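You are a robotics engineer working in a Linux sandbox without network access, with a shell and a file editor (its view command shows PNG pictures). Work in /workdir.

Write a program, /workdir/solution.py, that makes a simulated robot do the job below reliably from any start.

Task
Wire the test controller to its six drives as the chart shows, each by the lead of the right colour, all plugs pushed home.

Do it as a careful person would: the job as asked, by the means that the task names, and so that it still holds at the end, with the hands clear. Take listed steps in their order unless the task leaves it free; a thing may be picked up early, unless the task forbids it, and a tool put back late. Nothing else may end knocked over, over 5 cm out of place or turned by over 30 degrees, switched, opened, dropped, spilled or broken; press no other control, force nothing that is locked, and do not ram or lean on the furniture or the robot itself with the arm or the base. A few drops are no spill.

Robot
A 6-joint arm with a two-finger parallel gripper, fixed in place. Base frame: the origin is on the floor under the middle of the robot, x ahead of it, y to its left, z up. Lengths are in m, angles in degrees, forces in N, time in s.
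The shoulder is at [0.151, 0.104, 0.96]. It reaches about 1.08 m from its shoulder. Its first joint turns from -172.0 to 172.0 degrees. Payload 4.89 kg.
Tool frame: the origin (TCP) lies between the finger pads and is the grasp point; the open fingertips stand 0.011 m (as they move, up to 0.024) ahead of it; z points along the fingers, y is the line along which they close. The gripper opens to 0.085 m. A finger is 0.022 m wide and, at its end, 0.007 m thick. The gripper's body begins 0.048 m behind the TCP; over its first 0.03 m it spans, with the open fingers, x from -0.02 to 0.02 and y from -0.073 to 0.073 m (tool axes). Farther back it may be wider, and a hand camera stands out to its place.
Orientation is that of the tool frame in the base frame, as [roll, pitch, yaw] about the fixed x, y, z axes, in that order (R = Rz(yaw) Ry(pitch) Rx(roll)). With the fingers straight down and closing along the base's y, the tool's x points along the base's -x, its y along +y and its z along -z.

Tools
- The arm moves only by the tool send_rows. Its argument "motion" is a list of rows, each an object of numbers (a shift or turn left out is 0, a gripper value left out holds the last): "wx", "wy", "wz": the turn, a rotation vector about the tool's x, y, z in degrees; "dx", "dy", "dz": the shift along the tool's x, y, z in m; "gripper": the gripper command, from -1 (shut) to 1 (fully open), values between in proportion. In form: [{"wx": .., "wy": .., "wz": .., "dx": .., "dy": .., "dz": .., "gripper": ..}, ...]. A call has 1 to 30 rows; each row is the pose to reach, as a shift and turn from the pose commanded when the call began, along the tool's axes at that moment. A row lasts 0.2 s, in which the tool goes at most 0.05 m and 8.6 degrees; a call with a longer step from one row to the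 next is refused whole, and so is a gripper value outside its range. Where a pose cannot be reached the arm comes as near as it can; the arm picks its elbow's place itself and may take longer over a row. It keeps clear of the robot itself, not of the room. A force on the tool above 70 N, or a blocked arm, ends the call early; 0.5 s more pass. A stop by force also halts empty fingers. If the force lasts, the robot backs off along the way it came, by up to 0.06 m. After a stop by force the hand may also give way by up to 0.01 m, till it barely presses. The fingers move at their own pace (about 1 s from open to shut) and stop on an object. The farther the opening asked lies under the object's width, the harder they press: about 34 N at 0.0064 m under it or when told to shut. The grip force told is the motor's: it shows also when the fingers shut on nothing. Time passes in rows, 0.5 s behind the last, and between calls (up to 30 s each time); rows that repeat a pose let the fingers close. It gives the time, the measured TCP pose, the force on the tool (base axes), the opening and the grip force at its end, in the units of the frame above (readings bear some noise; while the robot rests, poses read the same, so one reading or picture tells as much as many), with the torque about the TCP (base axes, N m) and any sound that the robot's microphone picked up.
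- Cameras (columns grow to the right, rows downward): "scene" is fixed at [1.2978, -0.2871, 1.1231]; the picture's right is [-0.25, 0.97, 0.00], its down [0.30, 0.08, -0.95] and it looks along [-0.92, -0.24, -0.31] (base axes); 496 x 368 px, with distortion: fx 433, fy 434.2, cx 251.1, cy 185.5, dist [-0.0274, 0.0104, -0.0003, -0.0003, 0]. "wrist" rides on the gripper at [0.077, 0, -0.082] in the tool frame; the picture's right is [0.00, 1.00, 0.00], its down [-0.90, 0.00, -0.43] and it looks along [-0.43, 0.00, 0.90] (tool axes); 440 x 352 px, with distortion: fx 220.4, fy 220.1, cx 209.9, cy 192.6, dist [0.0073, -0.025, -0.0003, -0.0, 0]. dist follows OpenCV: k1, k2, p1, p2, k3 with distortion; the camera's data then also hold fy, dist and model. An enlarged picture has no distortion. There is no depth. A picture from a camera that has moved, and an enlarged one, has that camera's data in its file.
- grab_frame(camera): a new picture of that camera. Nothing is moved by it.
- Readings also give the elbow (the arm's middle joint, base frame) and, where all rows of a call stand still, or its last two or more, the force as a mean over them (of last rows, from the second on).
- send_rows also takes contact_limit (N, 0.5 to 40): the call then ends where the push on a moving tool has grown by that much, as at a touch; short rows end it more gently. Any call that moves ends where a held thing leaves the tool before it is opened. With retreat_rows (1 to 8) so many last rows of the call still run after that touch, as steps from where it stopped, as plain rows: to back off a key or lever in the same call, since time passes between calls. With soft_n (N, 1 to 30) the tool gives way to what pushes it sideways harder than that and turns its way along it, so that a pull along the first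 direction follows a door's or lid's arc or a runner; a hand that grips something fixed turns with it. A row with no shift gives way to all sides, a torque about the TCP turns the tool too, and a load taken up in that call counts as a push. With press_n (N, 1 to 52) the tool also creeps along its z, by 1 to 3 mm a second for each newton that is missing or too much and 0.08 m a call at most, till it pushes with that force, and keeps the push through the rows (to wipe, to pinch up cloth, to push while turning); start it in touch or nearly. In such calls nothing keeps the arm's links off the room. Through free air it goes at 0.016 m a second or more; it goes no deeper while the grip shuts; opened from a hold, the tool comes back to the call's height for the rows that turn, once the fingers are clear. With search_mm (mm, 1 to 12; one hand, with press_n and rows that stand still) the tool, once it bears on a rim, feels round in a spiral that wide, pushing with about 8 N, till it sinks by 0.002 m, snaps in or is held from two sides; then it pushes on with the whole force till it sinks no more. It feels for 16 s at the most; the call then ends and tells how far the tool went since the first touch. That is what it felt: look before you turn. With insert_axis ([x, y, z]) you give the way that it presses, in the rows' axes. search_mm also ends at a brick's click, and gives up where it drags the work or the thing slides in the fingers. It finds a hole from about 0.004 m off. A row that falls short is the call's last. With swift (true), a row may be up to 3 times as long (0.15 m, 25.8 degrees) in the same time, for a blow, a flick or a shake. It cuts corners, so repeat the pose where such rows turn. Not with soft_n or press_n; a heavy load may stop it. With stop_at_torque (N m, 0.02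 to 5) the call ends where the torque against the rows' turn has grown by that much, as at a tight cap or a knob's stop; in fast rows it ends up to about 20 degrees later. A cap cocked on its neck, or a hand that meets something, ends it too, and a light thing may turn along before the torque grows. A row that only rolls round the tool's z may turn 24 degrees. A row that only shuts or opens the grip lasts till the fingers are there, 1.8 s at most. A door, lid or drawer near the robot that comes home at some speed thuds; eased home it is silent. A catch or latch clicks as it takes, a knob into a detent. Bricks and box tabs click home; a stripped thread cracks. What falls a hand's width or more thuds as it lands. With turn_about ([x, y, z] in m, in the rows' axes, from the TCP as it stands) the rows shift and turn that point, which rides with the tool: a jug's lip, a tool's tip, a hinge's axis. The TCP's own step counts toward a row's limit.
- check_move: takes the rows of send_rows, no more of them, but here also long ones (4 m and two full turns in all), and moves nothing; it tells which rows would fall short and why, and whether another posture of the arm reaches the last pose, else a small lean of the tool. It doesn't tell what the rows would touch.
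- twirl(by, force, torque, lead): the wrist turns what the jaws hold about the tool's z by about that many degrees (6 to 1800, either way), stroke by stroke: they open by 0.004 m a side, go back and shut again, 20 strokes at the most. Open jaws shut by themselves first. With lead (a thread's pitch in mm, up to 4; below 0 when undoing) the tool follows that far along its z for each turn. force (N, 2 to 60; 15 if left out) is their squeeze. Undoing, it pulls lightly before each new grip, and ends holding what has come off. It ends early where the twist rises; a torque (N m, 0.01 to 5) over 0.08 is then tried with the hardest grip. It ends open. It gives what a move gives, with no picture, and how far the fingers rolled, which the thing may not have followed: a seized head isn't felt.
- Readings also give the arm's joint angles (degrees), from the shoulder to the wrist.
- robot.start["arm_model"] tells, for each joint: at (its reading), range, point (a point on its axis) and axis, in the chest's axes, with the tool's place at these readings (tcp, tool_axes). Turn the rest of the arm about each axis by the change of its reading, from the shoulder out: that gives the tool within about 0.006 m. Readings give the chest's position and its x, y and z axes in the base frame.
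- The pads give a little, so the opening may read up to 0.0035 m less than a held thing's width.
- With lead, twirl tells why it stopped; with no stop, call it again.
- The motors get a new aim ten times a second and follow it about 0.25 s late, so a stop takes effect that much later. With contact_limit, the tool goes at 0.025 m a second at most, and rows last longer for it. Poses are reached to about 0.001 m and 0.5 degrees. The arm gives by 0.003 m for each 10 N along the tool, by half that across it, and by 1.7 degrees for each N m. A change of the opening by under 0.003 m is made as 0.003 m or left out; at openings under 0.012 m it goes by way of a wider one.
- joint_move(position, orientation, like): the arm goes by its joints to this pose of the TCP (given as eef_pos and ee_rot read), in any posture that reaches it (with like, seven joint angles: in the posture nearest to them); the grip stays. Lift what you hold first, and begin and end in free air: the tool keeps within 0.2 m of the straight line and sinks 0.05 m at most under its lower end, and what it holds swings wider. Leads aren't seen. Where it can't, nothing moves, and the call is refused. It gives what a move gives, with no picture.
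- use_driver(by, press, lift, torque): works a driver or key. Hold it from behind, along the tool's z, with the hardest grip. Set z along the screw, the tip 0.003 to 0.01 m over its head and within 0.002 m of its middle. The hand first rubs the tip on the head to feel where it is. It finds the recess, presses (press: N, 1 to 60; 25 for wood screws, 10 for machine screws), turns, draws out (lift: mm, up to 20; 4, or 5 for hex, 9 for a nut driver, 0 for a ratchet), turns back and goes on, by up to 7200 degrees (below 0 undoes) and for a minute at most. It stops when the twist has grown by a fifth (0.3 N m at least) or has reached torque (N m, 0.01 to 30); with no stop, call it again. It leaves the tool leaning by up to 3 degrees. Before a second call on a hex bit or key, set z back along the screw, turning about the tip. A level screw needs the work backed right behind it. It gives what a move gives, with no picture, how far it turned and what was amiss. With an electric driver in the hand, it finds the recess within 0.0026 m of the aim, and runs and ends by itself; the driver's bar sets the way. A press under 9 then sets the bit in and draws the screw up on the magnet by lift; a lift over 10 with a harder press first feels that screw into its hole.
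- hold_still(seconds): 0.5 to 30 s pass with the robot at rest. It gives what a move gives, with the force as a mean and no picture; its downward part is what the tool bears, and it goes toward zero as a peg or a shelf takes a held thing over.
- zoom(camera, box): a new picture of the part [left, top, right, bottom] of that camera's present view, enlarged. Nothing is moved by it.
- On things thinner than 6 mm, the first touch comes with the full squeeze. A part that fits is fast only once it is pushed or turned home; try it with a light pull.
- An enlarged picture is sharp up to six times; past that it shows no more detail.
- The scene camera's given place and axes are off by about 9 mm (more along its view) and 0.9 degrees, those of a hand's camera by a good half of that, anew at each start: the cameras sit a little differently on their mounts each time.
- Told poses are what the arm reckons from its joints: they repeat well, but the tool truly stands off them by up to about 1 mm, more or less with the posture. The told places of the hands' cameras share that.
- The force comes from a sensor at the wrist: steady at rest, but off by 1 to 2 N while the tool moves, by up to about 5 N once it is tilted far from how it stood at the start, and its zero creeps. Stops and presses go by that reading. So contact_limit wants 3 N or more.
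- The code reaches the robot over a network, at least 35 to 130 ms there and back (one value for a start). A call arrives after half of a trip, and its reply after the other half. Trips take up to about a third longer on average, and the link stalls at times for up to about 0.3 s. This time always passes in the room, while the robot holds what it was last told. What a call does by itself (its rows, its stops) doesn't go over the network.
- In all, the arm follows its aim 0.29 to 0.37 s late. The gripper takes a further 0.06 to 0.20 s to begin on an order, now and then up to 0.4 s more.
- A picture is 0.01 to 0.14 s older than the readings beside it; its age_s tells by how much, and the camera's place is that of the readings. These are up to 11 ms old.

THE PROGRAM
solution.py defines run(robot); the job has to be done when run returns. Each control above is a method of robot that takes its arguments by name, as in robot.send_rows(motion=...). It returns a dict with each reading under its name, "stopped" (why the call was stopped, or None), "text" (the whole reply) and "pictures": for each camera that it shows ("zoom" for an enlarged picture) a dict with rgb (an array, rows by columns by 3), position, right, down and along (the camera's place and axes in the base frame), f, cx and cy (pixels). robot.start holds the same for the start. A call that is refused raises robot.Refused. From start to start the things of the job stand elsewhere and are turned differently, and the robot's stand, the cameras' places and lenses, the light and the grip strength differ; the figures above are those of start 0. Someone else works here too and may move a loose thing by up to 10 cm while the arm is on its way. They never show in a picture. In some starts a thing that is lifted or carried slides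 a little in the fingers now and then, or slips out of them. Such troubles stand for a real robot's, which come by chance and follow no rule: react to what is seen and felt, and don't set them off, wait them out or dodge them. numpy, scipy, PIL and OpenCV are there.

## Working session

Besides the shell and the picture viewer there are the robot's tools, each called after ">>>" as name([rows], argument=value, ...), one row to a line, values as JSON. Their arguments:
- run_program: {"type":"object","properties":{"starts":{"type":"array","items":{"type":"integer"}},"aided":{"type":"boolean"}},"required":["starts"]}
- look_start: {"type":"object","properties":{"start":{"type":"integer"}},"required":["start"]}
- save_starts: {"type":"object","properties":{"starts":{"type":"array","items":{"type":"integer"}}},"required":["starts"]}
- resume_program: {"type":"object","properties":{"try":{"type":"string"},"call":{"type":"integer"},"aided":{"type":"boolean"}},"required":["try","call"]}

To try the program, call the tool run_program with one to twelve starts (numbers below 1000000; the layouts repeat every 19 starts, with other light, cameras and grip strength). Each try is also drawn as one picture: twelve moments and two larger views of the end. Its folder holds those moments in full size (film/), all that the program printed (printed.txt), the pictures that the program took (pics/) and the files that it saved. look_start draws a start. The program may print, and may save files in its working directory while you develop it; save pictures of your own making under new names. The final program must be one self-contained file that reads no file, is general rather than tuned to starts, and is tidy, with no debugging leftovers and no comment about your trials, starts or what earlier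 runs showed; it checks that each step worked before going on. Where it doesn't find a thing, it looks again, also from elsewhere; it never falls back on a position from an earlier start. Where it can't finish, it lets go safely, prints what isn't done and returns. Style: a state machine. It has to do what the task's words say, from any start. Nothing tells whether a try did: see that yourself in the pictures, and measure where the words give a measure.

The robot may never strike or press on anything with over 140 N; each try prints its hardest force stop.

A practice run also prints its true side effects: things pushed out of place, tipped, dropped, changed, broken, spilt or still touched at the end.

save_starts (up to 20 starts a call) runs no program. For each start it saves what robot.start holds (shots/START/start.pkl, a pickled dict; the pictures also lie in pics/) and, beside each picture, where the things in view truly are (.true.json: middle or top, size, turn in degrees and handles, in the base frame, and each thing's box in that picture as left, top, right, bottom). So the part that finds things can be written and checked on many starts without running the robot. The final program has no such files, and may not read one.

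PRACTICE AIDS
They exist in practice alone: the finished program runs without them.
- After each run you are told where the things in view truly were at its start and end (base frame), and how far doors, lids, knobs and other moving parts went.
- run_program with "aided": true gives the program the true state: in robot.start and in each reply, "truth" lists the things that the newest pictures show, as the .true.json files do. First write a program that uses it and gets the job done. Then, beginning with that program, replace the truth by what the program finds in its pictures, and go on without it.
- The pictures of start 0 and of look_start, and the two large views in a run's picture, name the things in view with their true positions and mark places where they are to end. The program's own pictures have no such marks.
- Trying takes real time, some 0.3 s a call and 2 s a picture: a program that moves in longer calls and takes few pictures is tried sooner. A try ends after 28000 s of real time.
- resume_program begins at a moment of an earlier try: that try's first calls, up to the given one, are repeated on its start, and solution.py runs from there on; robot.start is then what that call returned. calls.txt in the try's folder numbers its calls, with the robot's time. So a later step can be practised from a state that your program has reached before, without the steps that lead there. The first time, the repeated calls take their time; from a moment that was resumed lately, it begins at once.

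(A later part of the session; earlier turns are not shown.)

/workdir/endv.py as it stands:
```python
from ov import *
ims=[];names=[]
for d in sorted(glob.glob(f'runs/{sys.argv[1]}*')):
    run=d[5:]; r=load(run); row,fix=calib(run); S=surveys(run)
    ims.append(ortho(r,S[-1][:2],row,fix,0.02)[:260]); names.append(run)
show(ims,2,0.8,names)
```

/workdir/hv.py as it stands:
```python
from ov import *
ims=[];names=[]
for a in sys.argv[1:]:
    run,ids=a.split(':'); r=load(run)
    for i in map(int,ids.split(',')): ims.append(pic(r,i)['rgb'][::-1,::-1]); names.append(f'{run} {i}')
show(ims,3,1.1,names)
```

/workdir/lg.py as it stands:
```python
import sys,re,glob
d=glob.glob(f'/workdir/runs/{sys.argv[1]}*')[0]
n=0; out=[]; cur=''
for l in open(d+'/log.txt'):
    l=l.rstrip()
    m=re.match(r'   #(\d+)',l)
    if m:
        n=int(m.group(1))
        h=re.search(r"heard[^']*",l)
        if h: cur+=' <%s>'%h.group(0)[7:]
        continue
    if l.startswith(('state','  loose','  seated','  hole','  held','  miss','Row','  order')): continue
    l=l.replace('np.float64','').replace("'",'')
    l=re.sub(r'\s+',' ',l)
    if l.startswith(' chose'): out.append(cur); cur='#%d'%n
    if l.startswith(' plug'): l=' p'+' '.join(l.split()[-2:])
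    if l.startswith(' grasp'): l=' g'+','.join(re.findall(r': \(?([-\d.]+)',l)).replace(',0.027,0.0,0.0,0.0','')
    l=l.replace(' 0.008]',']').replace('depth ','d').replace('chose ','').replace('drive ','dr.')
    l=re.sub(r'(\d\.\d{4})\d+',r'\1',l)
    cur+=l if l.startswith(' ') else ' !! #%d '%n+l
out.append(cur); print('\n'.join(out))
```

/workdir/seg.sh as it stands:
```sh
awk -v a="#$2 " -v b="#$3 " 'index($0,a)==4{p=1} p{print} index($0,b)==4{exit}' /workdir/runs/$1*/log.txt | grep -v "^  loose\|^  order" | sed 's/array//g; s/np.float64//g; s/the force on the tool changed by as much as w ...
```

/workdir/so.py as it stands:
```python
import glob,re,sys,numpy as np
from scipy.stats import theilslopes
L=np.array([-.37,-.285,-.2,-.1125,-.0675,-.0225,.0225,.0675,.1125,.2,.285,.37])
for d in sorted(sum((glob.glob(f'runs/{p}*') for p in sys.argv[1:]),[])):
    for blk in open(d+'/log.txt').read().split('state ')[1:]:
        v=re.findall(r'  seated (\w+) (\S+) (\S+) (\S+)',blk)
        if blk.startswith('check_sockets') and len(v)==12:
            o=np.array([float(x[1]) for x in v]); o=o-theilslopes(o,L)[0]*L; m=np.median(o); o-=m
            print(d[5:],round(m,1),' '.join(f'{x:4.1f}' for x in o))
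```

>>> run_program(starts=[924,915,923,929,914,917,919,920,913,925,927,930])

```text
start 924: the program ran to its end; ended at 816 s after 406 calls; force stops 0; side effects: none; picture: runs/025_start924/film.png
truly, at the start (base frame, m): red lead middle [0.555, -0.37, 0.743]; red plug middle [0.612, -0.468, 0.748], turned -163.0 degrees; red plug middle [0.562, -0.484, 0.748], turned -163.0 degrees; green lead middle [0.202, -0.357, 0.745]; green plug middle [0.278, -0.441, 0.748], turned -150.0 degrees; green plug middle [0.234, -0.466, 0.748], turned -152.0 degrees; yellow lead middle [0.476, -0.365, 0.743]; yellow plug middle [0.496, -0.477, 0.748], turned 177.0 degrees; yellow plug middle [0.444, -0.474, 0.748], turned 177.0 degrees; orange lead middle [0.146, -0.386, 0.745]; orange plug middle [0.112, -0.496, 0.748], turned 149.0 degrees; orange plug middle [0.069, -0.468, 0.748], turned 149.0 degrees; purple lead middle [0.751, -0.38, 0.743]; purple plug middle [0.799, -0.483, 0.748], turned -168.0 degrees; purple plug middle [0.748, -0.493, 0.748], turned -168.0 degrees; white lead middle [0.332, -0.348, 0.743]
truly, at the end (base frame, m): red lead middle [0.671, -0.471, 0.758]; red plug middle [0.8, -0.555, 0.776], turned -180.0 degrees; red plug middle [0.543, -0.555, 0.776], turned 180.0 degrees; green lead middle [0.587, -0.474, 0.764]; green plug middle [0.453, -0.555, 0.776], turned 0.0 degrees; green plug middle [0.715, -0.555, 0.776], turned 0.0 degrees; yellow lead middle [0.496, -0.476, 0.758]; yellow plug middle [0.63, -0.555, 0.776], turned -180.0 degrees; yellow plug middle [0.363, -0.555, 0.776], turned 180.0 degrees; orange lead middle [0.364, -0.478, 0.766]; orange plug middle [0.497, -0.555, 0.776], turned -180.0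 degrees; orange plug middle [0.23, -0.555, 0.776], turned -180.0 degrees; purple lead middle [0.272, -0.477, 0.758]; purple plug middle [0.407, -0.555, 0.776], turned -180.0 degrees; purple plug middle [0.145, -0.555, 0.776], turned 180.0 degrees; white lead middle [0.187, -0.471, 0.757]
real 1420 s; filled 12 home 12 picks 16 troubles 1 t 816.1

start 915: the program ran to its end; ended at 669 s after 326 calls; force stops 0; side effects: none; picture: runs/025_start915/film.png
truly, at the start (base frame, m): red lead middle [0.625, -0.354, 0.744]; red plug middle [0.615, -0.467, 0.748], turned 165.0 degrees; red plug middle [0.576, -0.455, 0.748], turned 168.0 degrees; green lead middle [0.193, -0.455, 0.743]; green plug middle [0.266, -0.538, 0.748], turned -153.0 degrees; green plug middle [0.223, -0.567, 0.748], turned -155.0 degrees; yellow lead middle [0.445, -0.43, 0.743]; yellow plug middle [0.51, -0.526, 0.748], turned -156.0 degrees; yellow plug middle [0.461, -0.54, 0.748], turned -159.0 degrees; orange lead middle [0.108, -0.462, 0.748]; orange plug middle [0.146, -0.567, 0.748], turned 25.0 degrees; orange plug middle [0.101, -0.565, 0.748], turned -11.0 degrees; purple lead middle [0.7, -0.352, 0.744]; purple plug middle [0.76, -0.448, 0.748], turned -160.0 degrees; purple plug middle [0.71, -0.466, 0.748], turned -163.0 degrees; white lead middle [0.358, -0.401, 0.743]
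truly, at the end (base frame, m): red lead middle [0.672, -0.521, 0.758]; red plug middle [0.8, -0.605, 0.776], turned -180.0 degrees; red plug middle [0.543, -0.605, 0.776], turned -180.0 degrees; green lead middle [0.583, -0.523, 0.76]; green plug middle [0.715, -0.605, 0.776], turned -180.0 degrees; green plug middle [0.453, -0.605, 0.776], turned 180.0 degrees; yellow lead middle [0.496, -0.526, 0.757]; yellow plug middle [0.363, -0.605, 0.776], turned 180.0 degrees; orange lead middle [0.363, -0.526, 0.761]; orange plug middle [0.23, -0.605, 0.776], turned 0.0 degrees; orange plug middle [0.497, -0.605, 0.776], turned 0.0 degrees; purple lead middle [0.277, -0.523, 0.761]; purple plug middle [0.407, -0.605, 0.776], turned -180.0 degrees; purple plug middle [0.145, -0.605, 0.776], turned -180.0 degrees; white lead middle [0.188, -0.522, 0.757]; white plug middle [0.317, -0.605, 0.776], turned -180.0 degrees
real 1086 s; filled 12 home 12 picks 14 troubles 0 t 669.2

start 923: the program ran to its end; ended at 766 s after 361 calls; force stops 0; side effects: none; picture: runs/025_start923/film.png
truly, at the start (base frame, m): red lead middle [0.496, -0.462, 0.743]; red plug middle [0.544, -0.566, 0.748], turned -164.0 degrees; red plug middle [0.503, -0.572, 0.748], turned -163.0 degrees; green lead middle [0.14, -0.398, 0.745]; green plug middle [0.137, -0.519, 0.748], turned 167.0 degrees; green plug middle [0.092, -0.491, 0.748], turned 172.0 degrees; yellow lead middle [0.415, -0.417, 0.743]; yellow plug middle [0.43, -0.529, 0.748], turned 174.0 degrees; yellow plug middle [0.379, -0.524, 0.748], turned 174.0 degrees; orange lead middle [0.071, -0.394, 0.744]; orange plug middle [0.041, -0.493, 0.748], turned 146.0 degrees; orange plug middle [-0.009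, -0.485, 0.748], turned 149.0 degrees; purple lead middle [0.605, -0.44, 0.743]; purple plug middle [0.684, -0.518, 0.748], turned -146.0 degrees; purple plug middle [0.643, -0.548, 0.748], turned -151.0 degrees; white lead middle [0.248, -0.393, 0.743]
truly, at the end (base frame, m): red lead middle [0.572, -0.521, 0.759]; red plug middle [0.7, -0.605, 0.776], turned -180.0 degrees; red plug middle [0.443, -0.605, 0.776], turned 180.0 degrees; green lead middle [0.484, -0.522, 0.764]; green plug middle [0.615, -0.605, 0.776], turned 0.0 degrees; yellow lead middle [0.397, -0.526, 0.757]; yellow plug middle [0.53, -0.605, 0.776], turned -180.0 degrees; yellow plug middle [0.263, -0.605, 0.776], turned 180.0 degrees; orange lead middle [0.264, -0.525, 0.759]; orange plug middle [0.13, -0.605, 0.776], turned 180.0 degrees; purple lead middle [0.176, -0.523, 0.76]; purple plug middle [0.045, -0.605, 0.776], turned 180.0 degrees; white lead middle [0.088, -0.522, 0.757]; white plug middle [0.217, -0.605, 0.776], turned -180.0 degrees; white plug middle [-0.04, -0.605, 0.776], turned 180.0 degrees
real 1219 s; filled 12 home 12 picks 16 troubles 0 t 766.3

start 929: the program ran to its end; ended at 911 s after 426 calls; force stops 0; side effects: none; picture: runs/025_start929/film.png
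truly, at the start (base frame, m): red lead middle [0.516, -0.34, 0.743]; red plug middle [0.576, -0.437, 0.748], turned -161.0 degrees; red plug middle [0.527, -0.453, 0.748], turned -161.0 degrees; green lead middle [0.174, -0.38, 0.746]; green plug middle [0.238, -0.476, 0.748], turned -158.0 degrees; green plug middle [0.194, -0.489, 0.748], turned -157.0 degrees; yellow lead middle [0.369, -0.362, 0.743]; yellow plug middle [0.435, -0.457, 0.748], turned -156.0 degrees; yellow plug middle [0.39, -0.471, 0.748], turned -157.0 degrees; orange lead middle [0.091, -0.354, 0.746]; orange plug middle [0.063, -0.461, 0.748], turned 152.0 degrees; orange plug middle [0.014, -0.44, 0.748], turned 153.0 degrees; purple lead middle [0.604, -0.369, 0.743]; purple plug middle [0.675, -0.458, 0.748], turned -155.0 degrees; purple plug middle [0.627, -0.48, 0.748], turned -155.0 degrees; white lead middle [0.327, -0.404, 0.749]
truly, at the end (base frame, m): red lead middle [0.619, -0.471, 0.759]; red plug middle [0.75, -0.555, 0.776], turned 180.0 degrees; green lead middle [0.536, -0.472, 0.76]; green plug middle [0.403, -0.554, 0.776], turned 3.0 degrees; green plug middle [0.664, -0.554, 0.776], turned 3.0 degrees; yellow lead middle [0.447, -0.474, 0.764]; yellow plug middle [0.58, -0.555, 0.776], turned -180.0 degrees; yellow plug middle [0.312, -0.555, 0.776], turned 180.0 degrees; orange lead middle [0.313, -0.502, 0.768]; orange plug middle [0.18, -0.554, 0.776], turned 179.0 degrees; orange plug middle [0.447, -0.555, 0.776], turned 1.0 degrees; purple lead middle [0.228, -0.476, 0.754]; purple plug middle [0.357, -0.555, 0.776], turned -180.0 degrees; purple plug middle [0.095, -0.554, 0.776], turned 180.0 degrees; white lead middle [0.136, -0.48, 0.769]; white plug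 middle [0.267, -0.555, 0.776], turned 0.0 degrees
real 1580 s; filled 12 home 12 picks 19 troubles 1 t 910.8

start 914: the program ran to its end; ended at 646 s after 317 calls; force stops 0; side effects: none; picture: runs/025_start914/film.png
truly, at the start (base frame, m): red lead middle [0.69, -0.461, 0.743]; red plug middle [0.695, -0.577, 0.748], turned 165.0 degrees; red plug middle [0.644, -0.563, 0.748], turned 165.0 degrees; green lead middle [0.319, -0.434, 0.743]; green plug middle [0.333, -0.547, 0.748], turned 174.0 degrees; green plug middle [0.282, -0.541, 0.748], turned 174.0 degrees; yellow lead middle [0.597, -0.452, 0.747]; yellow plug middle [0.62, -0.561, 0.748], turned 18.0 degrees; yellow plug middle [0.552, -0.545, 0.748], turned -32.0 degrees; orange lead middle [0.143, -0.409, 0.743]; orange plug middle [0.197, -0.509, 0.748], turned -165.0 degrees; orange plug middle [0.147, -0.522, 0.748], turned -165.0 degrees; purple lead middle [0.768, -0.357, 0.74]; purple plug middle [0.774, -0.47, 0.748], turned 170.0 degrees; purple plug middle [0.723, -0.461, 0.748], turned 170.0 degrees; white lead middle [0.469, -0.475, 0.743]
truly, at the end (base frame, m): red lead middle [0.722, -0.571, 0.757]; red plug middle [0.85, -0.655, 0.776], turned -180.0 degrees; red plug middle [0.593, -0.655, 0.776], turned 180.0 degrees; green lead middle [0.633, -0.573, 0.76]; green plug middle [0.765, -0.655, 0.776], turned 180.0 degrees; green plug middle [0.503, -0.655, 0.776], turned 180.0 degrees; yellow lead middle [0.547, -0.576, 0.762]; yellow plug middle [0.413, -0.655, 0.776], turned 0.0 degrees; yellow plug middle [0.68, -0.655, 0.776], turned 0.0 degrees; orange lead middle [0.413, -0.576, 0.757]; orange plug middle [0.547, -0.655, 0.776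], turned -180.0 degrees; orange plug middle [0.28, -0.655, 0.776], turned 180.0 degrees; purple lead middle [0.327, -0.573, 0.759]; purple plug middle [0.457, -0.655, 0.776], turned -180.0 degrees; purple plug middle [0.195, -0.655, 0.776], turned -180.0 degrees; white lead middle [0.237, -0.572, 0.757]
real 1068 s; filled 12 home 12 picks 13 troubles 0 t 646.3

start 917: the program ran to its end; ended at 722 s after 340 calls; force stops 0; side effects: none; picture: runs/025_start917/film.png
truly, at the start (base frame, m): red lead middle [0.356, 0.669, 0.743]; red plug middle [0.469, 0.676, 0.748], turned -100.0 degrees; red plug middle [0.461, 0.625, 0.748], turned -100.0 degrees; green lead middle [0.309, 0.245, 0.743]; green plug middle [0.401, 0.312, 0.748], turned -67.0 degrees; green plug middle [0.421, 0.264, 0.748], turned -67.0 degrees; yellow lead middle [0.335, 0.542, 0.743]; yellow plug middle [0.447, 0.556, 0.748], turned -96.0 degrees; yellow plug middle [0.441, 0.504, 0.748], turned -96.0 degrees; orange lead middle [0.352, 0.155, 0.743]; orange plug middle [0.461, 0.188, 0.748], turned -87.0 degrees; orange plug middle [0.464, 0.136, 0.748], turned -87.0 degrees; purple lead middle [0.348, 0.824, 0.743]; purple plug middle [0.459, 0.849, 0.748], turned -91.0 degrees; purple plug middle [0.458, 0.797, 0.748], turned -91.0 degrees; white lead middle [0.329, 0.412, 0.743]
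truly, at the end (base frame, m): red lead middle [0.421, 0.72, 0.757]; red plug middle [0.505, 0.85, 0.776], turned -90.0 degrees; red plug middle [0.505, 0.593, 0.776], turned -90.0 degrees; green lead middle [0.422, 0.633, 0.761]; green plug middle [0.505, 0.765, 0.776], turned -90.0 degrees; yellow lead middle [0.425, 0.545, 0.758]; yellow plug middle [0.505, 0.68, 0.775], turned -90.0 degrees; orange lead middle [0.425, 0.413, 0.762]; orange plug middle [0.505, 0.28, 0.776], turned -90.0 degrees; purple lead middle [0.424, 0.326, 0.758]; purple plug middle [0.505, 0.195, 0.776], turned -90.0 degrees; white lead middle [0.422, 0.236, 0.758]; white plug middle [0.505, 0.367, 0.776], turned -89.0 degrees; white plug middle [0.505, 0.11, 0.776], turned -90.0 degrees
real 1231 s; filled 12 home 12 picks 15 troubles 1 t 722.3

start 919: the program ran to its end; ended at 636 s after 310 calls; force stops 0; side effects: none; picture: runs/025_start919/film.png
truly, at the start (base frame, m): red lead middle [0.229, 0.652, 0.742]; red plug middle [0.343, 0.647, 0.748], turned -105.0 degrees; red plug middle [0.33, 0.599, 0.748], turned -103.0 degrees; green lead middle [0.292, 0.336, 0.743]; green plug middle [0.399, 0.374, 0.748], turned -83.0 degrees; green plug middle [0.405, 0.323, 0.748], turned -83.0 degrees; yellow lead middle [0.34, 0.557, 0.743]; yellow plug middle [0.45, 0.586, 0.748], turned -89.0 degrees; yellow plug middle [0.451, 0.534, 0.748], turned -89.0 degrees; orange lead middle [0.267, 0.193, 0.743]; orange plug middle [0.364, 0.253, 0.748], turned -71.0 degrees; orange plug middle [0.38, 0.204, 0.748], turned -71.0 degrees; purple lead middle [0.343, 0.879, 0.743]; purple plug middle [0.455, 0.899, 0.748], turned -93.0 degrees; purple plug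 middle [0.452, 0.847, 0.748], turned -93.0 degrees; white lead middle [0.314, 0.476, 0.743]
truly, at the end (base frame, m): red lead middle [0.42, 0.771, 0.76]; red plug middle [0.505, 0.9, 0.776], turned -90.0 degrees; red plug middle [0.505, 0.643, 0.776], turned -90.0 degrees; green lead middle [0.424, 0.683, 0.758]; green plug middle [0.505, 0.815, 0.776], turned -90.0 degrees; green plug middle [0.505, 0.553, 0.776], turned -90.0 degrees; yellow lead middle [0.427, 0.596, 0.757]; yellow plug middle [0.505, 0.463, 0.776], turned -90.0 degrees; orange lead middle [0.426, 0.465, 0.759]; orange plug middle [0.505, 0.597, 0.776], turned -90.0 degrees; purple lead middle [0.423, 0.376, 0.762]; purple plug middle [0.505, 0.507, 0.776], turned -90.0 degrees; white lead middle [0.421, 0.288, 0.758]; white plug middle [0.505, 0.16, 0.776], turned -90.0 degrees
real 987 s; filled 12 home 12 picks 13 troubles 0 t 635.5

start 920: the program ran to its end; ended at 788 s after 372 calls; force stops 0; side effects: none; picture: runs/025_start920/film.png
truly, at the start (base frame, m): red lead middle [0.738, -0.402, 0.743]; red plug middle [0.717, -0.514, 0.748], turned 156.0 degrees; red plug middle [0.669, -0.493, 0.748], turned 156.0 degrees; green lead middle [0.343, -0.326, 0.743]; green plug middle [0.405, -0.423, 0.748], turned -158.0 degrees; green plug middle [0.357, -0.436, 0.748], turned -160.0 degrees; yellow lead middle [0.601, -0.355, 0.743]; yellow plug middle [0.619, -0.467, 0.748], turned 176.0 degrees; yellow plug middle [0.567, -0.463, 0.748], turned 176.0 degrees; orange lead middle [0.263, -0.364, 0.743]; orange plug middle [0.259, -0.478, 0.748], turned 167.0 degrees; orange plug middle [0.21, -0.463, 0.748], turned 163.0 degrees; purple lead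 middle [0.854, -0.396, 0.743]; purple plug middle [0.915, -0.491, 0.748], turned -161.0 degrees; purple plug middle [0.866, -0.509, 0.748], turned -161.0 degrees; white lead middle [0.471, -0.382, 0.743]
truly, at the end (base frame, m): red lead middle [0.771, -0.47, 0.76]; red plug middle [0.9, -0.555, 0.776], turned 179.0 degrees; green lead middle [0.684, -0.473, 0.757]; green plug middle [0.553, -0.555, 0.776], turned 180.0 degrees; yellow lead middle [0.596, -0.477, 0.756]; yellow plug middle [0.463, -0.555, 0.776], turned 180.0 degrees; orange lead middle [0.465, -0.476, 0.758]; orange plug middle [0.597, -0.555, 0.776], turned -180.0 degrees; orange plug middle [0.33, -0.555, 0.776], turned 180.0 degrees; purple lead middle [0.377, -0.474, 0.759]; purple plug middle [0.507, -0.555, 0.776], turned -180.0 degrees; purple plug middle [0.245, -0.555, 0.776], turned 180.0 degrees; white lead middle [0.29, -0.471, 0.758]; white plug middle [0.417, -0.555, 0.776], turned -180.0 degrees; white plug middle [0.16, -0.555, 0.775], turned -180.0 degrees
real 1263 s; filled 12 home 12 picks 17 troubles 2 t 788.3

start 913: the program ran to its end; ended at 710 s after 340 calls; force stops 0; side effects: none; picture: runs/025_start913/film.png
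truly, at the start (base frame, m): red lead middle [0.595, -0.468, 0.743]; red plug middle [0.572, -0.583, 0.748], turned 143.0 degrees; red plug middle [0.53, -0.552, 0.748], turned 144.0 degrees; green lead middle [0.113, -0.485, 0.745]; green plug middle [0.19, -0.571, 0.748], turned -152.0 degrees; green plug middle [0.142, -0.593, 0.748], turned -151.0 degrees; yellow lead middle [0.424, -0.491, 0.743]; yellow plug middle [0.467, -0.595, 0.748], turned -171.0 degrees; yellow plug middle [0.416, -0.604, 0.748], turned -171.0 degrees; orange lead middle [0.039, -0.441, 0.744]; orange plug middle [0.087, -0.543, 0.748], turned -170.0 degrees; orange plug middle [0.038, -0.555, 0.748], turned -168.0 degrees; purple lead middle [0.668, -0.404, 0.743]; purple plug middle [0.683, -0.516, 0.748], turned 174.0 degrees; purple plug middle [0.631, -0.511, 0.748], turned 174.0 degrees; white lead middle [0.344, -0.457, 0.743]
truly, at the end (base frame, m): red lead middle [0.618, -0.57, 0.761]; red plug middle [0.75, -0.655, 0.776], turned -180.0 degrees; red plug middle [0.493, -0.655, 0.776], turned 180.0 degrees; green lead middle [0.532, -0.573, 0.76]; green plug middle [0.665, -0.655, 0.777], turned -179.0 degrees; green plug middle [0.402, -0.655, 0.777], turned 180.0 degrees; yellow lead middle [0.447, -0.577, 0.757]; yellow plug middle [0.58, -0.655, 0.776], turned -180.0 degrees; yellow plug middle [0.313, -0.655, 0.776], turned 180.0 degrees; orange lead middle [0.313, -0.595, 0.775]; orange plug middle [0.18, -0.655, 0.776], turned 180.0 degrees; orange plug middle [0.446, -0.655, 0.777], turned 3.0 degrees; purple lead middle [0.226, -0.573, 0.76]; purple plug middle [0.357, -0.655, 0.776], turned -180.0 degrees; purple plug middle [0.095, -0.655, 0.776], turned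 180.0 degrees; white lead middle [0.138, -0.571, 0.758]
real 1150 s; filled 12 home 12 picks 14 troubles 0 t 710.0

start 925: the program ran to its end; ended at 642 s after 308 calls; force stops 0; side effects: none; picture: runs/025_start925/film.png
truly, at the start (base frame, m): red lead middle [0.683, -0.401, 0.746]; red plug middle [0.707, -0.51, 0.748], turned 179.0 degrees; red plug middle [0.655, -0.512, 0.748], turned -180.0 degrees; green lead middle [0.399, -0.333, 0.743]; green plug middle [0.431, -0.447, 0.748], turned -176.0 degrees; green plug middle [0.358, -0.439, 0.748], turned 173.0 degrees; yellow lead middle [0.498, -0.429, 0.743]; yellow plug middle [0.556, -0.527, 0.748], turned -163.0 degrees; yellow plug middle [0.506, -0.542, 0.748], turned -163.0 degrees; orange lead middle [0.115, -0.414, 0.743]; orange plug middle [0.166, -0.516, 0.748], turned -167.0 degrees; orange plug middle [0.115, -0.528, 0.748], turned -167.0 degrees; purple lead middle [0.731, -0.318, 0.742]; purple plug middle [0.773, -0.424, 0.748], turned -171.0 degrees; purple plug middle [0.733, -0.427, 0.749], turned -161.0 degrees; white lead middle [0.374, -0.443, 0.743]
truly, at the end (base frame, m): red lead middle [0.72, -0.521, 0.757]; red plug middle [0.85, -0.605, 0.776], turned -180.0 degrees; red plug middle [0.593, -0.605, 0.776], turned 180.0 degrees; green lead middle [0.634, -0.523, 0.759]; green plug middle [0.503, -0.605, 0.776], turned 180.0 degrees; yellow lead middle [0.546, -0.526, 0.758]; yellow plug middle [0.413, -0.605, 0.776], turned 180.0 degrees; orange lead middle [0.414, -0.524, 0.762]; orange plug middle [0.547, -0.605, 0.776], turned -180.0 degrees; orange plug middle [0.28, -0.605, 0.776], turned 180.0 degrees; purple lead middle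 [0.327, -0.522, 0.762]; purple plug middle [0.457, -0.605, 0.776], turned -180.0 degrees; purple plug middle [0.195, -0.605, 0.776], turned 180.0 degrees; white lead middle [0.237, -0.522, 0.756]; white plug middle [0.367, -0.605, 0.776], turned -180.0 degrees; white plug middle [0.11, -0.605, 0.776], turned 180.0 degrees
real 1046 s; filled 12 home 12 picks 13 troubles 0 t 642.0

start 927: the program ran to its end; ended at 795 s after 410 calls; force stops 0; side effects: none; picture: runs/025_start927/film.png
truly, at the start (base frame, m): red lead middle [0.56, -0.317, 0.743]; red plug middle [0.59, -0.427, 0.748], turned -178.0 degrees; red plug middle [0.538, -0.428, 0.748], turned -178.0 degrees; green lead middle [0.288, -0.391, 0.743]; green plug middle [0.325, -0.499, 0.748], turned -174.0 degrees; green plug middle [0.274, -0.504, 0.748], turned -174.0 degrees; yellow lead middle [0.571, -0.43, 0.748]; yellow plug middle [0.631, -0.526, 0.748], turned 168.0 degrees; yellow plug middle [0.58, -0.516, 0.748], turned 168.0 degrees; orange lead middle [0.149, -0.398, 0.743]; orange plug middle [0.202, -0.498, 0.748], turned -165.0 degrees; orange plug middle [0.152, -0.511, 0.748], turned -165.0 degrees; purple lead middle [0.774, -0.351, 0.743]; purple plug middle [0.809, -0.458, 0.748], turned -175.0 degrees; purple plug middle [0.757, -0.463, 0.748], turned -175.0 degrees; white lead middle [0.4, -0.4, 0.743]
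truly, at the end (base frame, m): red lead middle [0.723, -0.471, 0.758]; red plug middle [0.85, -0.555, 0.776], turned 180.0 degrees; red plug middle [0.593, -0.555, 0.776], turned 180.0 degrees; green lead middle [0.631, -0.471, 0.763]; green plug middle [0.765, -0.555, 0.776], turned -180.0 degrees; green plug middle [0.503, -0.555, 0.776], turned 179.0 degrees; yellow lead middle [0.551, -0.493, 0.764]; yellow plug middle [0.413, -0.555, 0.776], turned 0.0 degrees; yellow plug middle [0.68, -0.555, 0.776], turned 180.0 degrees; orange lead middle [0.415, -0.474, 0.765]; orange plug middle [0.547, -0.555, 0.776], turned -180.0 degrees; orange plug middle [0.28, -0.555, 0.776], turned 180.0 degrees; purple lead middle [0.326, -0.473, 0.759]; purple plug middle [0.458, -0.555, 0.776], turned 180.0 degrees; purple plug middle [0.195, -0.555, 0.776], turned 180.0 degrees; white lead middle [0.238, -0.472, 0.758]
real 1347 s; filled 12 home 11 picks 15 troubles 0 t 795.4

start 930: the program ran to its end; ended at 673 s after 328 calls; force stops 0; side effects: none; picture: runs/025_start930/film.png
truly, at the start (base frame, m): red lead middle [0.653, -0.48, 0.743]; red plug middle [0.625, -0.59, 0.748], turned 152.0 degrees; red plug middle [0.579, -0.566, 0.748], turned 152.0 degrees; green lead middle [0.16, -0.458, 0.744]; green plug middle [0.25, -0.53, 0.748], turned -137.0 degrees; green plug middle [0.203, -0.561, 0.748], turned -144.0 degrees; yellow lead middle [0.484, -0.445, 0.743]; yellow plug middle [0.517, -0.553, 0.748], turned -177.0 degrees; yellow plug middle [0.465, -0.557, 0.748], turned -177.0 degrees; orange lead middle [0.168, -0.486, 0.745]; orange plug middle [0.142, -0.596, 0.748], turned 153.0 degrees; orange plug middle [0.098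, -0.574, 0.748], turned 151.0 degrees; purple lead middle [0.79, -0.504, 0.743]; purple plug middle [0.759, -0.613, 0.748], turned 151.0 degrees; purple plug middle [0.714, -0.588, 0.748], turned 151.0 degrees; white lead middle [0.295, -0.486, 0.743]
truly, at the end (base frame, m): red lead middle [0.671, -0.571, 0.758]; red plug middle [0.8, -0.655, 0.776], turned -180.0 degrees; red plug middle [0.543, -0.655, 0.777], turned 180.0 degrees; green lead middle [0.585, -0.573, 0.762]; green plug middle [0.453, -0.655, 0.776], turned 0.0 degrees; green plug middle [0.715, -0.655, 0.776], turned 0.0 degrees; yellow lead middle [0.496, -0.575, 0.76]; yellow plug middle [0.63, -0.655, 0.776], turned -180.0 degrees; yellow plug middle [0.363, -0.655, 0.776], turned 180.0 degrees; orange lead middle [0.364, -0.574, 0.762]; orange plug middle [0.497, -0.655, 0.776], turned -180.0 degrees; orange plug middle [0.23, -0.655, 0.777], turned 180.0 degrees; purple lead middle [0.276, -0.574, 0.758]; purple plug middle [0.407, -0.655, 0.776], turned -180.0 degrees; purple plug middle [0.145, -0.655, 0.776], turned 180.0 degrees; white lead middle [0.188, -0.572, 0.757]
real 1218 s; filled 12 home 12 picks 14 troubles 0 t 672.6
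```

```bash
cd /workdir; for r in 927 929 924 920 917 923; do echo == $r; python3 lg.py 025_start$r | grep "!!\|drag\|caught\|trapped\|standing\|backed\|pop\|anew\|hooked\|unclear\|dangling" | cut -c1-300; done; python3 endv.py 025; python3 so.py 025_start92[79]; grep "seated\|Not" runs/025_start927/log.txt | tail -26 | tr '\n' ';'
```

```text
== 927
#344 purple standing out at the dr.for port D [-0.3 0.7 0. -0.5 -0.6 -0.3 -0. 1.6 0.1 0.3 -0.9 1. ] p0.77 0.99 g0.0 p0.67 0.82
#376 red standing out at the dr.for port A [-0.5 1. -0. -0.6 -0.6 -0.5 0. 2.4 0.1 0.1 -1. 0.5] p0.75 0.99 g0.413 p0.79 0.85 !! #410 Not sure: the purple plug in the dr.for port D wasnt seen to be home. !! #410 filled 12 home 11 picks 15 troubles 0 t 795.4
== 929
#19 green [-0.187 0.083] -> aside p0.87 0.98 g0.0 p0.91 0.95 aside [-0.2 0.2] dangling [green] curl 1.0
#139 orange [0.012 0.263] -> B [-0.21 0.2] p0.85 0.93 g0.262 p0.85 0.85 d0.0003 searched, d0.0062 d0.0062 d0.0063 backed out d0.008 <snap> d0.0107
#171 orange anew from port B to port B [-0.21 0.2] -1.0 p0.81 0.99 g0.206,0.027,0.004,0.0,0.0 p0.79 0.81 <pop> d0.0084 <snap> d0.0129
#216 red [0.147 0.117] -> A [0.28 0.21] p0.82 0.88 g0.09 p0.84 0.87 caught
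#231 red [0.149 0.118] -> drag drag [0.1257 0.1775 0.008 ] 0.064 end [0.1499 0.1183 0.008 ] to [-0.05 0.22] gap 0.0036 curl 1.0
#286 yellow [-0.074 0.212] -> E [0.2 0.21] p0.86 0.93 g0.988,0.027,-0.012,-0.008,0.0 p0.84 0.88 touch -0.005 !! #294 take_plug: the fingers land on something curl -1.0
#342 white [-0.106 0.22] -> F [-0.26 0.21] p0.83 0.87 g1.629,0.022,0.02,0.0,0.0 p0.88 0.92 touch 0.001 unclear hold 0.29 True aside [-0.07 0.22] curl -1.0
#386 white [-0.267 0.192] -> dr.F p0.9 0.99 g0.0 p0.88 0.97 d0.0078 <snap> d0.0121 !! #426 filled 12 home 12 picks 19 troubles 1 t 910.8
== 924
#119 purple [-0.114 0.188] -> D p0.87 0.98 g0.0 p0.87 0.86 slid [-0.3 0. 1.2] -21 !! #131 line_up: the plug sits badly in the fingers aside [-0.04 0.21]
#246 orange [-0.318 0.174] -> B [-0.11 0.18] p0.84 1.0 g0.0 p0.9 0.98 d0.0082 <snap> d0.0128 trapped orange
#268 orange anew from port B to port B [-0.23 0.18] -1.0 p0.79 1.0 g0.0 p0.82 0.84 <pop> d0.0081 <snap> d0.0127
#372 yellow standing out at the dr.for port E [-0. -0.3 -0.1 -0.2 0. 0.1 -0.1 0.1 -0.1 0.8 0.4 0. ] p0.77 0.99 g0.0 p0.69 0.69 unclear hold 0.46 False !! #406 filled 12 home 12 picks 16 troubles 1 t 816.1
== 920
#157 orange [-0.094 0.143] -> dr.B p0.83 0.99 g1.89,0.027,0.016,0.0,0.0 p0.93 0.95 touch -0.006 !! #165 take_plug: the fingers land on something
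#170 orange [-0.096 0.143] -> dr.B p0.87 1.0 g2.156,0.027,-0.028,0.0,0.0 p0.88 0.93 touch -0.0053 !! #178 take_plug: the fingers land on something
#183 orange anew from port B to port B [-0.21 0.2] -0.9999 p0.78 0.99 g0.0 p0.8 0.81 <pop> d0.0081 <snap> d0.0128
#332 white [-0.332 0.203] -> dr.F p0.85 0.96 g0.0 p0.79 0.89 d0.0088 <snap> d0.013 !! #372 filled 12 home 12 picks 17 troubles 2 t 788.3
== 917
#244 orange [-0.005 0.174] -> B p0.91 0.98 g0.0 p0.93 0.96 !! #253 carry: the plug has slipped
#300 green [0.067 0.169] -> C p0.83 1.0 g0.0 p0.82 0.94 d0.0077 <snap> d0.012 !! #340 filled 12 home 12 picks 15 troubles 1 t 722.3
== 923
#321 green [0.199 0.182] -> dr.C p0.81 0.99 g0.0 p0.88 0.96 d0.008 <snap> d0.0121 !! #361 filled 12 home 12 picks 16 troubles 0 t 766.3
025_start927 -0.2  1.1  1.6 -0.5 -0.8  0.2 -0.0 -0.6  0.0 -0.3  0.3 -0.2  0.7
025_start927 -0.3  0.5  2.4 -0.6 -1.0  0.1  0.0 -0.6 -0.0 -0.5  0.1 -0.5  0.9
025_start927 -0.3  0.4  1.2 -0.5 -1.0  0.1 -0.0 -0.7  0.0 -0.3  0.3 -0.4  0.5
025_start929 -0.8 -0.4  0.6  0.3 -0.1 -0.0  0.0  0.6  0.1 -0.0 -0.1  0.6 -0.1
  seated red 3.1 0.94 1.0;  seated white -2.5 0.72 1.0;  seated purple 0.0 0.55 1.0;  seated orange -2.4 0.9 1.0;  seated white -2.1 0.9 1.0;  seated yellow -0.7 0.96 1.0;  seated purple -0.4 0.94 1.0;  seated green -0.7 0.92 1.0;  seated orange 0.2 0.97 1.0;  seated red 0.1 0.96 1.0;  seated yellow 1.3 0.96 1.0;  seated green 1.4 0.97 1.0;  seated red 3.4 0.94 1.0;  seated white -2.8 0.73 1.0;  seated purple -1.3 0.6 1.0;  seated orange -2.4 0.92 1.0;  seated white -2.2 0.9 1.0;  seated yellow -0.7 0.95 1.0;  seated purple -0.5 0.95 1.0;  seated green -0.8 0.91 1.0;  seated orange 0.3 0.96 1.0;  seated red 0.3 0.92 1.0;  seated yellow 1.6 0.99 1.0;  seated green 1.6 0.95 1.0;  seated red 3.2 0.93 1.0;Not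 sure: the purple plug in the drive for port D wasn't seen to be home.;
```

View /workdir/tmp/v.png

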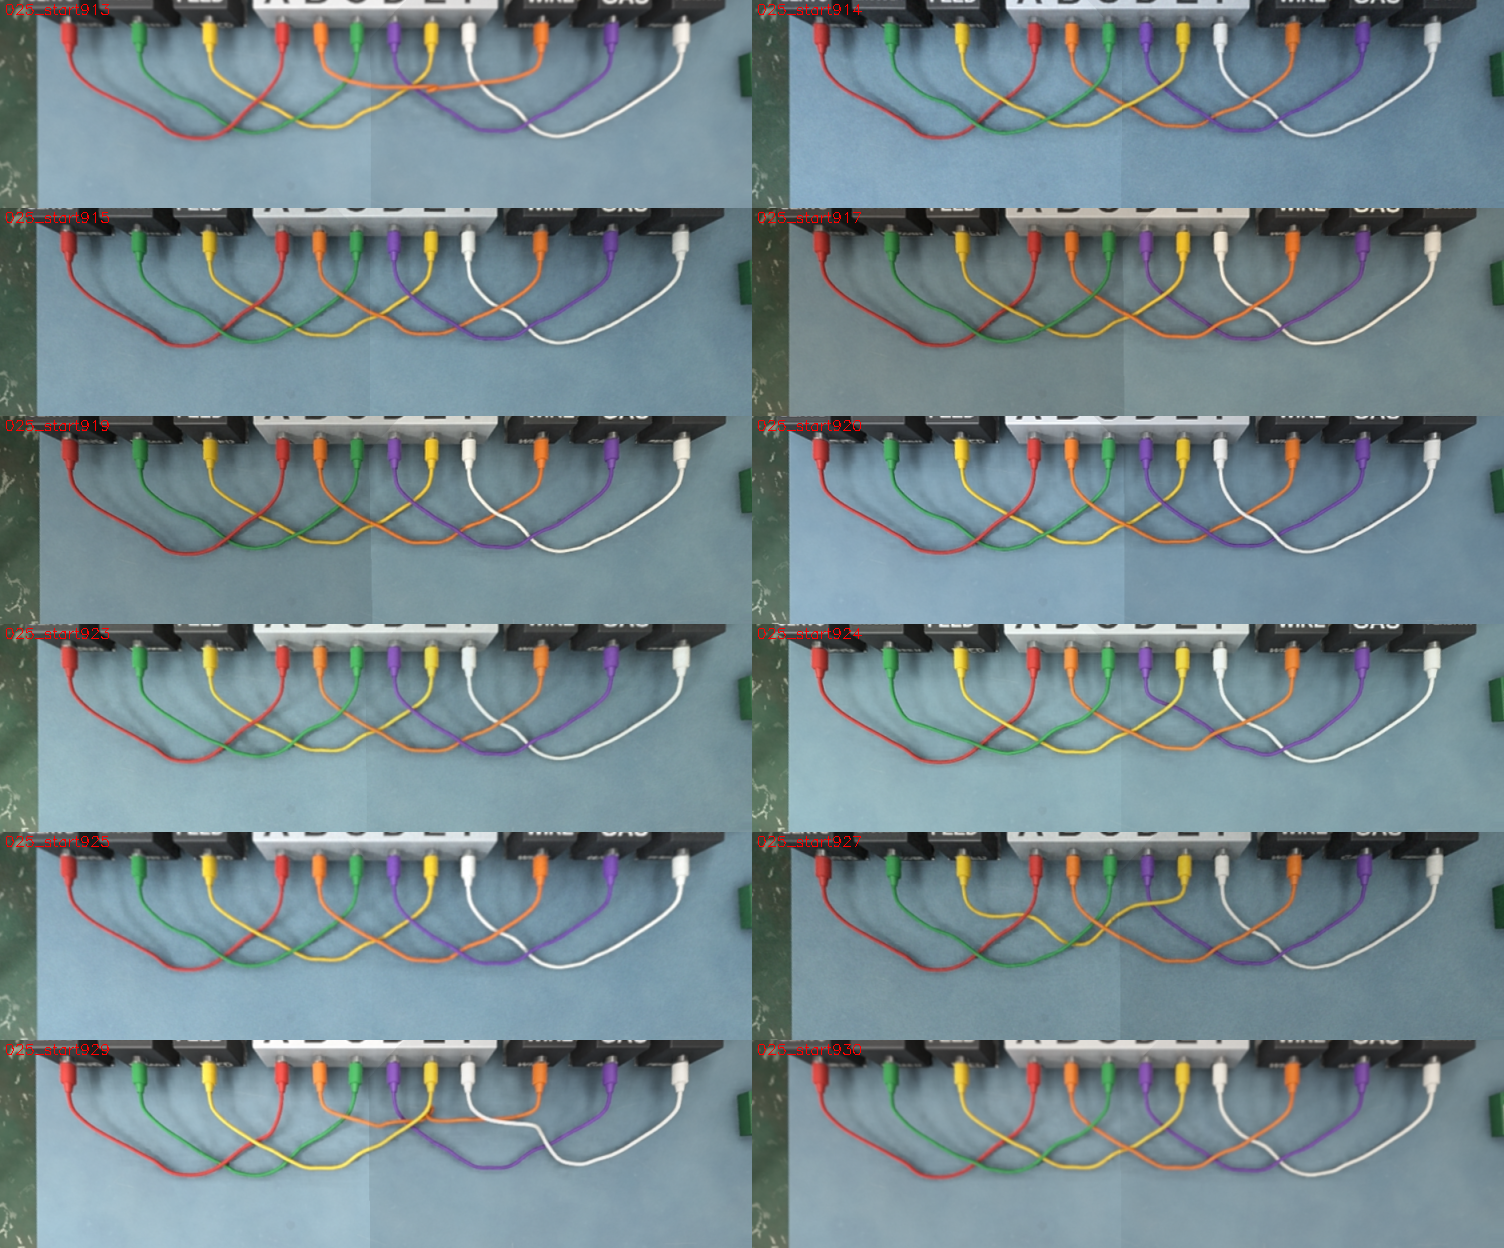

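```bash
cd /workdir && for d in runs/02[1245]*; do echo -n "${d:14} "; grep -m1 "^Row" $d/log.txt | sed 's/Row(origin=array(//; s/np.float64//g' | cut -c1-150; done | awk '{print}' | sed 's/), heading=/ /' | cut -c1-140; sed -n '/^def fit_row/,/^def /p' src/b_row.py
```

```text
501 [0.5197, 0.5293, 0.7397] (0.139836083091192)) [-0.0059 -0.003   0.0025 -0.001   0.0154  0.0032] 0.15382109657369533
609 [ 0.3804, -0.6706,  0.7403] (-90.22567615217591)) [-0.001  -0.0002 -0.0079 -0.0139  0.0058  0.0019] 0.07849038545812462
612 [ 0.3792, -0.57  ,  0.7394] (-90.11969941943241)) [ 0.0024  0.0006 -0.0097 -0.0095  0.0003 -0.0106] 0.25748548971610397
613 [0.5207, 0.481 , 0.7409] (0.02260618211013872)) [ 0.0084 -0.0044 -0.002  -0.011  -0.0018 -0.0057] 0.12293463201107094
614 [ 0.3304, -0.5698,  0.7395] (-89.94589676951388)) [ 0.0015 -0.0022  0.0042 -0.0068  0.0022  0.0013] 0.1260323449490463
618 [ 0.3318, -0.668 ,  0.7396] (-90.19494708219385)) [ 0.002   0.0031 -0.004  -0.0076 -0.0038 -0.0003] 0.3178371946523283
619 [ 0.3301, -0.62  ,  0.7397] (-90.06894942658764)) [-0.0002 -0.001  -0.0007 -0.0005 -0.0009 -0.0013] 0.12636008079610012
620 [ 0.4299, -0.5693,  0.7406] (-90.0387118971848)) [-0.0002  0.0024  0.0098 -0.0037  0.0085 -0.0072] 0.1483042566130747
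624 [ 0.3798, -0.6689,  0.7393] (-90.12559681907695)) [-0.001  -0.0002  0.0034 -0.0015  0.0014  0.0057] 0.11320826575307599
625 [ 0.38  , -0.57  ,  0.7396] (-89.8400037049995)) [ 0.0005  0.0009  0.002  -0.0022 -0.0031 -0.0088] 0.09994029244127646
703 [ 0.4831, -0.6202,  0.7405] (-89.97509458851796)) [ 0.0046  0.0031  0.0027 -0.0056  0.0053 -0.0048] 0.16482888711368324
705 [ 0.4798, -0.669 ,  0.7397] (-89.66323403928787)) [ 0.0018  0.0041  0.0033 -0.0039  0.008  -0.0012] 0.13913931270850327
706 [ 0.4308, -0.6194,  0.7401] (-89.79665442724004)) [ 0.0054 -0.0035  0.0031 -0.0023  0.0018 -0.0022] 0.18509828897295869
710 [0.5184, 0.5294, 0.7401] (0.174076173849458)) [-0.0062 -0.0004 -0.0092 -0.0027  0.0042 -0.0014] 0.11311085674727483
711 [ 0.5304, -0.5699,  0.7401] (-90.10936545035077)) [-0.004  -0.004  -0.005  -0.01    0.0022 -0.0033] 0.09722504859346151
712 [ 0.4311, -0.5693,  0.7394] (-89.84819177604165)) [-0.0037 -0.0027  0.0012  0.0014  0.0011  0.0016] 0.06928067352251818
714 [ 0.3296, -0.6214,  0.7407] (-90.01884997298876)) [-0.0053  0.0043 -0.0088 -0.0039  0.0072  0.0067] 0.13083410922797614
716 [ 0.4795, -0.6197,  0.7389] (-89.8856930596735)) [ 0.0008  0.001  -0.0003 -0.003   0.0003 -0.007 ] 0.14058680232366833
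717 [ 0.4797, -0.6188,  0.7394] (-89.88916241083108)) [-0.0043  0.0076  0.0022 -0.0034 -0.0095 -0.0041] 0.3207629852616227
718 [ 0.4795, -0.5693,  0.7403] (-90.05170990596385)) [-0.0016 -0.0014 -0.0024 -0.0008 -0.0019  0.0072] 0.08226671199316023
720 [ 0.3814, -0.568 ,  0.7392] (-89.98013631339751)) [-0.0035  0.0019  0.0016 -0.0057  0.0125  0.0085] 0.25880885622740823
721 [ 0.4316, -0.67  ,  0.7402] (-89.74608181278548)) [-0.0027 -0.002  -0.0062  0.002  -0.0003  0.0023] 0.09510497002693372
798 [ 0.4808, -0.6201,  0.7404] (-90.13122421253794)) [ 0.0058  0.0039 -0.0092  0.0065 -0.0022 -0.0005] 0.09155210477446367
801 [ 0.4294, -0.6189,  0.74  ] (-90.0679988408178)) [ 0.0005  0.0012 -0.0044  0.0022 -0.0013  0.0067] 0.2568860848763351
802 [ 0.3799, -0.5692,  0.7403] (-90.00617905447498)) [-0.0052  0.0011 -0.0074 -0.0049  0.0065  0.0003] 0.12290662102729415
804 [ 0.3299, -0.5696,  0.7402] (-89.8762389387352)) [-0.0012  0.0017 -0.0046  0.0092  0.0045 -0.0058] 0.137351573738623
807 [ 0.4305, -0.5692,  0.7402] (-89.85730801532382)) [ 0.0051  0.0011 -0.      0.005  -0.0058 -0.0009] 0.12459137952124215
808 [ 0.3301, -0.6695,  0.7401] (-89.97317664328985)) [ 0.0049 -0.0003  0.0047 -0.0177 -0.0024  0.0008] 0.06948978474885754
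809 [ 0.3304, -0.6197,  0.7391] (-90.14538777198759)) [-0.0034  0.0001 -0.013   0.0018  0.0019 -0.0044] 0.19726888895605302
810 [ 0.43  , -0.5687,  0.7397] (-90.11890967676722)) [ 0.0035 -0.0027 -0.0104 -0.0057 -0.0016  0.    ] 0.09424772386891017
814 [ 0.3807, -0.6688,  0.7387] (-89.63266113366905)) [0.0028 0.0026 0.0049 0.005  0.0063 0.0043] 0.15778280658979316
815 [ 0.3796, -0.5692,  0.739 ] (-89.76612052170125)) [-0.0039 -0.0027  0.0003  0.0005  0.0128 -0.0032] 0.13861978329408653
828 [ 0.3298, -0.6202,  0.7407] (-89.98472686289168)) [ 0.0001 -0.0039 -0.0043 -0.0026 -0.0001 -0.0035] 0.07116156219743379
834 [ 0.379 , -0.5694,  0.7399] (-90.15242987269114)) [-0.0024  0.0002  0.0124 -0.0022  0.011   0.0027] 0.14519534387513813
913 [ 0.3798, -0.6688,  0.7399] (-89.79667711201076)) [ 0.0007 -0.0019  0.0009 -0.0054  0.0109  0.0006] 0.09982551372420641
914 [ 0.4804, -0.6705,  0.7407] (-89.98391307032944)) [ 0.0041 -0.0034 -0.0043 -0.002  -0.0001  0.0075] 0.08915498945831984
915 [ 0.4314, -0.6194,  0.7398] (-90.06915018161493)) [-0.0011 -0.0004 -0.0046 -0.0019  0.0033  0.011 ] 0.10777268408757289
917 [0.519 , 0.4801, 0.7395] (0.13039332488889843)) [ 0.002   0.0042 -0.0067 -0.0077 -0.0046 -0.0024] 0.10499882965551559
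919 [0.5198, 0.5293, 0.74  ] (-0.03626045145612092)) [-0.0043 -0.0054  0.0085 -0.0079 -0.0027 -0.0078] 0.10514756607067371
920 [ 0.5304, -0.5697,  0.7409] (-90.02367995103879)) [-0.0002 -0.0027 -0.0032  0.0042 -0.0068  0.0011] 0.08807399487253378
923 [ 0.3315, -0.6203,  0.7399] (-90.04081590587336)) [ 0.0033  0.001   0.0069 -0.0096  0.001  -0.0074] 0.09740362486743893
924 [ 0.4292, -0.5692,  0.7393] (-89.9077941038961)) [-0.0023  0.0019  0.0116 -0.0029 -0.0014  0.0029] 0.11301874322293384
925 [ 0.4792, -0.6195,  0.7397] (-90.06145296710386)) [-0.0014 -0.0004 -0.0029  0.0068 -0.0033  0.004 ] 0.08754916239823496
927 [ 0.4805, -0.57  ,  0.7408] (-90.482713605655)) [ 0.0019 -0.0035 -0.008   0.0025  0.0148  0.0033] 0.10762402835280932
929 [ 0.3807, -0.5696,  0.7403] (-90.09562880356233)) [-0.0016 -0.0012 -0.0059 -0.0138  0.0119 -0.0005] 0.1318627698265035
930 [ 0.4299, -0.6704,  0.7407] (-89.88522678246662)) [ 0.0016 -0.0002 -0.0012 -0.007   0.0119 -0.0037] 0.1261468713478456
def fit_row(sightings, row):
    """The row and the camera's correction that best explain (view, port, pixel) sightings."""
    def unpack(values):
        return Row(row.origin + values[:3], row.heading + np.degrees(values[3])), values[4:]

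    def misses(values):
        trial, fix = unpack(values)
        errors = [fix[:3] / 0.005 * 0.25, fix[3:] / 0.009 * 0.25]
        for view, ports, pixels in sightings:
            view.correct(fix)
            points = trial.point(0, 0, PORT_HEIGHT) + PORT_OFFSETS[ports, None] * trial.left
            errors.append(((view.project(points) - pixels) * 220.0 / view.focal).ravel())
        return np.concatenate(errors)

    result = least_squares(misses, np.zeros(10), loss="soft_l1", f_scale=0.5, x_scale=0.01)
    error = float(np.sqrt(np.mean(misses(result.x)[6:] ** 2)))
    return (*unpack(result.x), error)
```

```bash
cd /workdir && grep -B1 "seated purple" runs/025_start927/log.txt | grep -v "^--" | paste - - | cut -c1-80; grep -h "seated" runs/02[1245]*/log.txt | awk '{print $2, ($4<0.6?"<.6":($4<0.7?"<.7":($4<0.8?"<.8":"ok")))}' | sort | uniq -c | paste - - - -; sed -n '/def check_sockets/,/changed, looked_from/p' src/f_job.py;  sed -n '/if not self.unfinished:/,/def check_sockets/p' src/f_job.py
```

```text
   #329 zoom	  seated purple -0.6 0.55 1.0
   #335 zoom	  seated purple -0.4 0.97 1.0
   #361 zoom	  seated purple 0.0 0.55 1.0
   #367 zoom	  seated purple -0.4 0.94 1.0
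   #393 zoom	  seated purple -1.3 0.6 1.0
   #399 zoom	  seated purple -0.5 0.95 1.0
      1 green <.7	      1 green <.8	    118 green ok	      1 orange <.7
    119 orange ok	      2 purple <.6	      1 purple <.7	    119 purple ok
    120 red ok	     12 white <.6	      1 white <.7	      6 white <.8
    109 white ok	    120 yellow ok		
    def check_sockets(self):
        """Look closely at sockets; a plug that stands out from the line of the others is seen to."""
        arm, row = self.arm, self.row
        changed, looked_from = False, None
        if not self.unfinished:
            self.doubtful = self.sockets
        else:
            self.doubtful = [socket for socket in self.sockets
                             if (self.overview.shows(socket.seated_plug(row)) > 0.35) != socket.filled]
        return self.check_sockets if self.doubtful else self.choose

    def check_sockets(self):
```

```bash
cd /workdir && grep -B1 "seated white" runs/02[45]*/log.txt | grep -v "^--" | paste - - | awk '$(NF-1)<0.62' | cut -c1-200 | sed 's/runs.//g; s/.log.txt//g' | head -8; python3 hv.py 025_start927:329,361,327
```

```text
Traceback (most recent call last):
  File "/workdir/hv.py", line 5, in <module>
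    for i in map(int,ids.split(',')): ims.append(pic(r,i)['rgb'][::-1,::-1]); names.append(f'{run} {i}')
                                                 ~~~~~~~~^^^^^^^
TypeError: 'NoneType' object is not subscriptable
```

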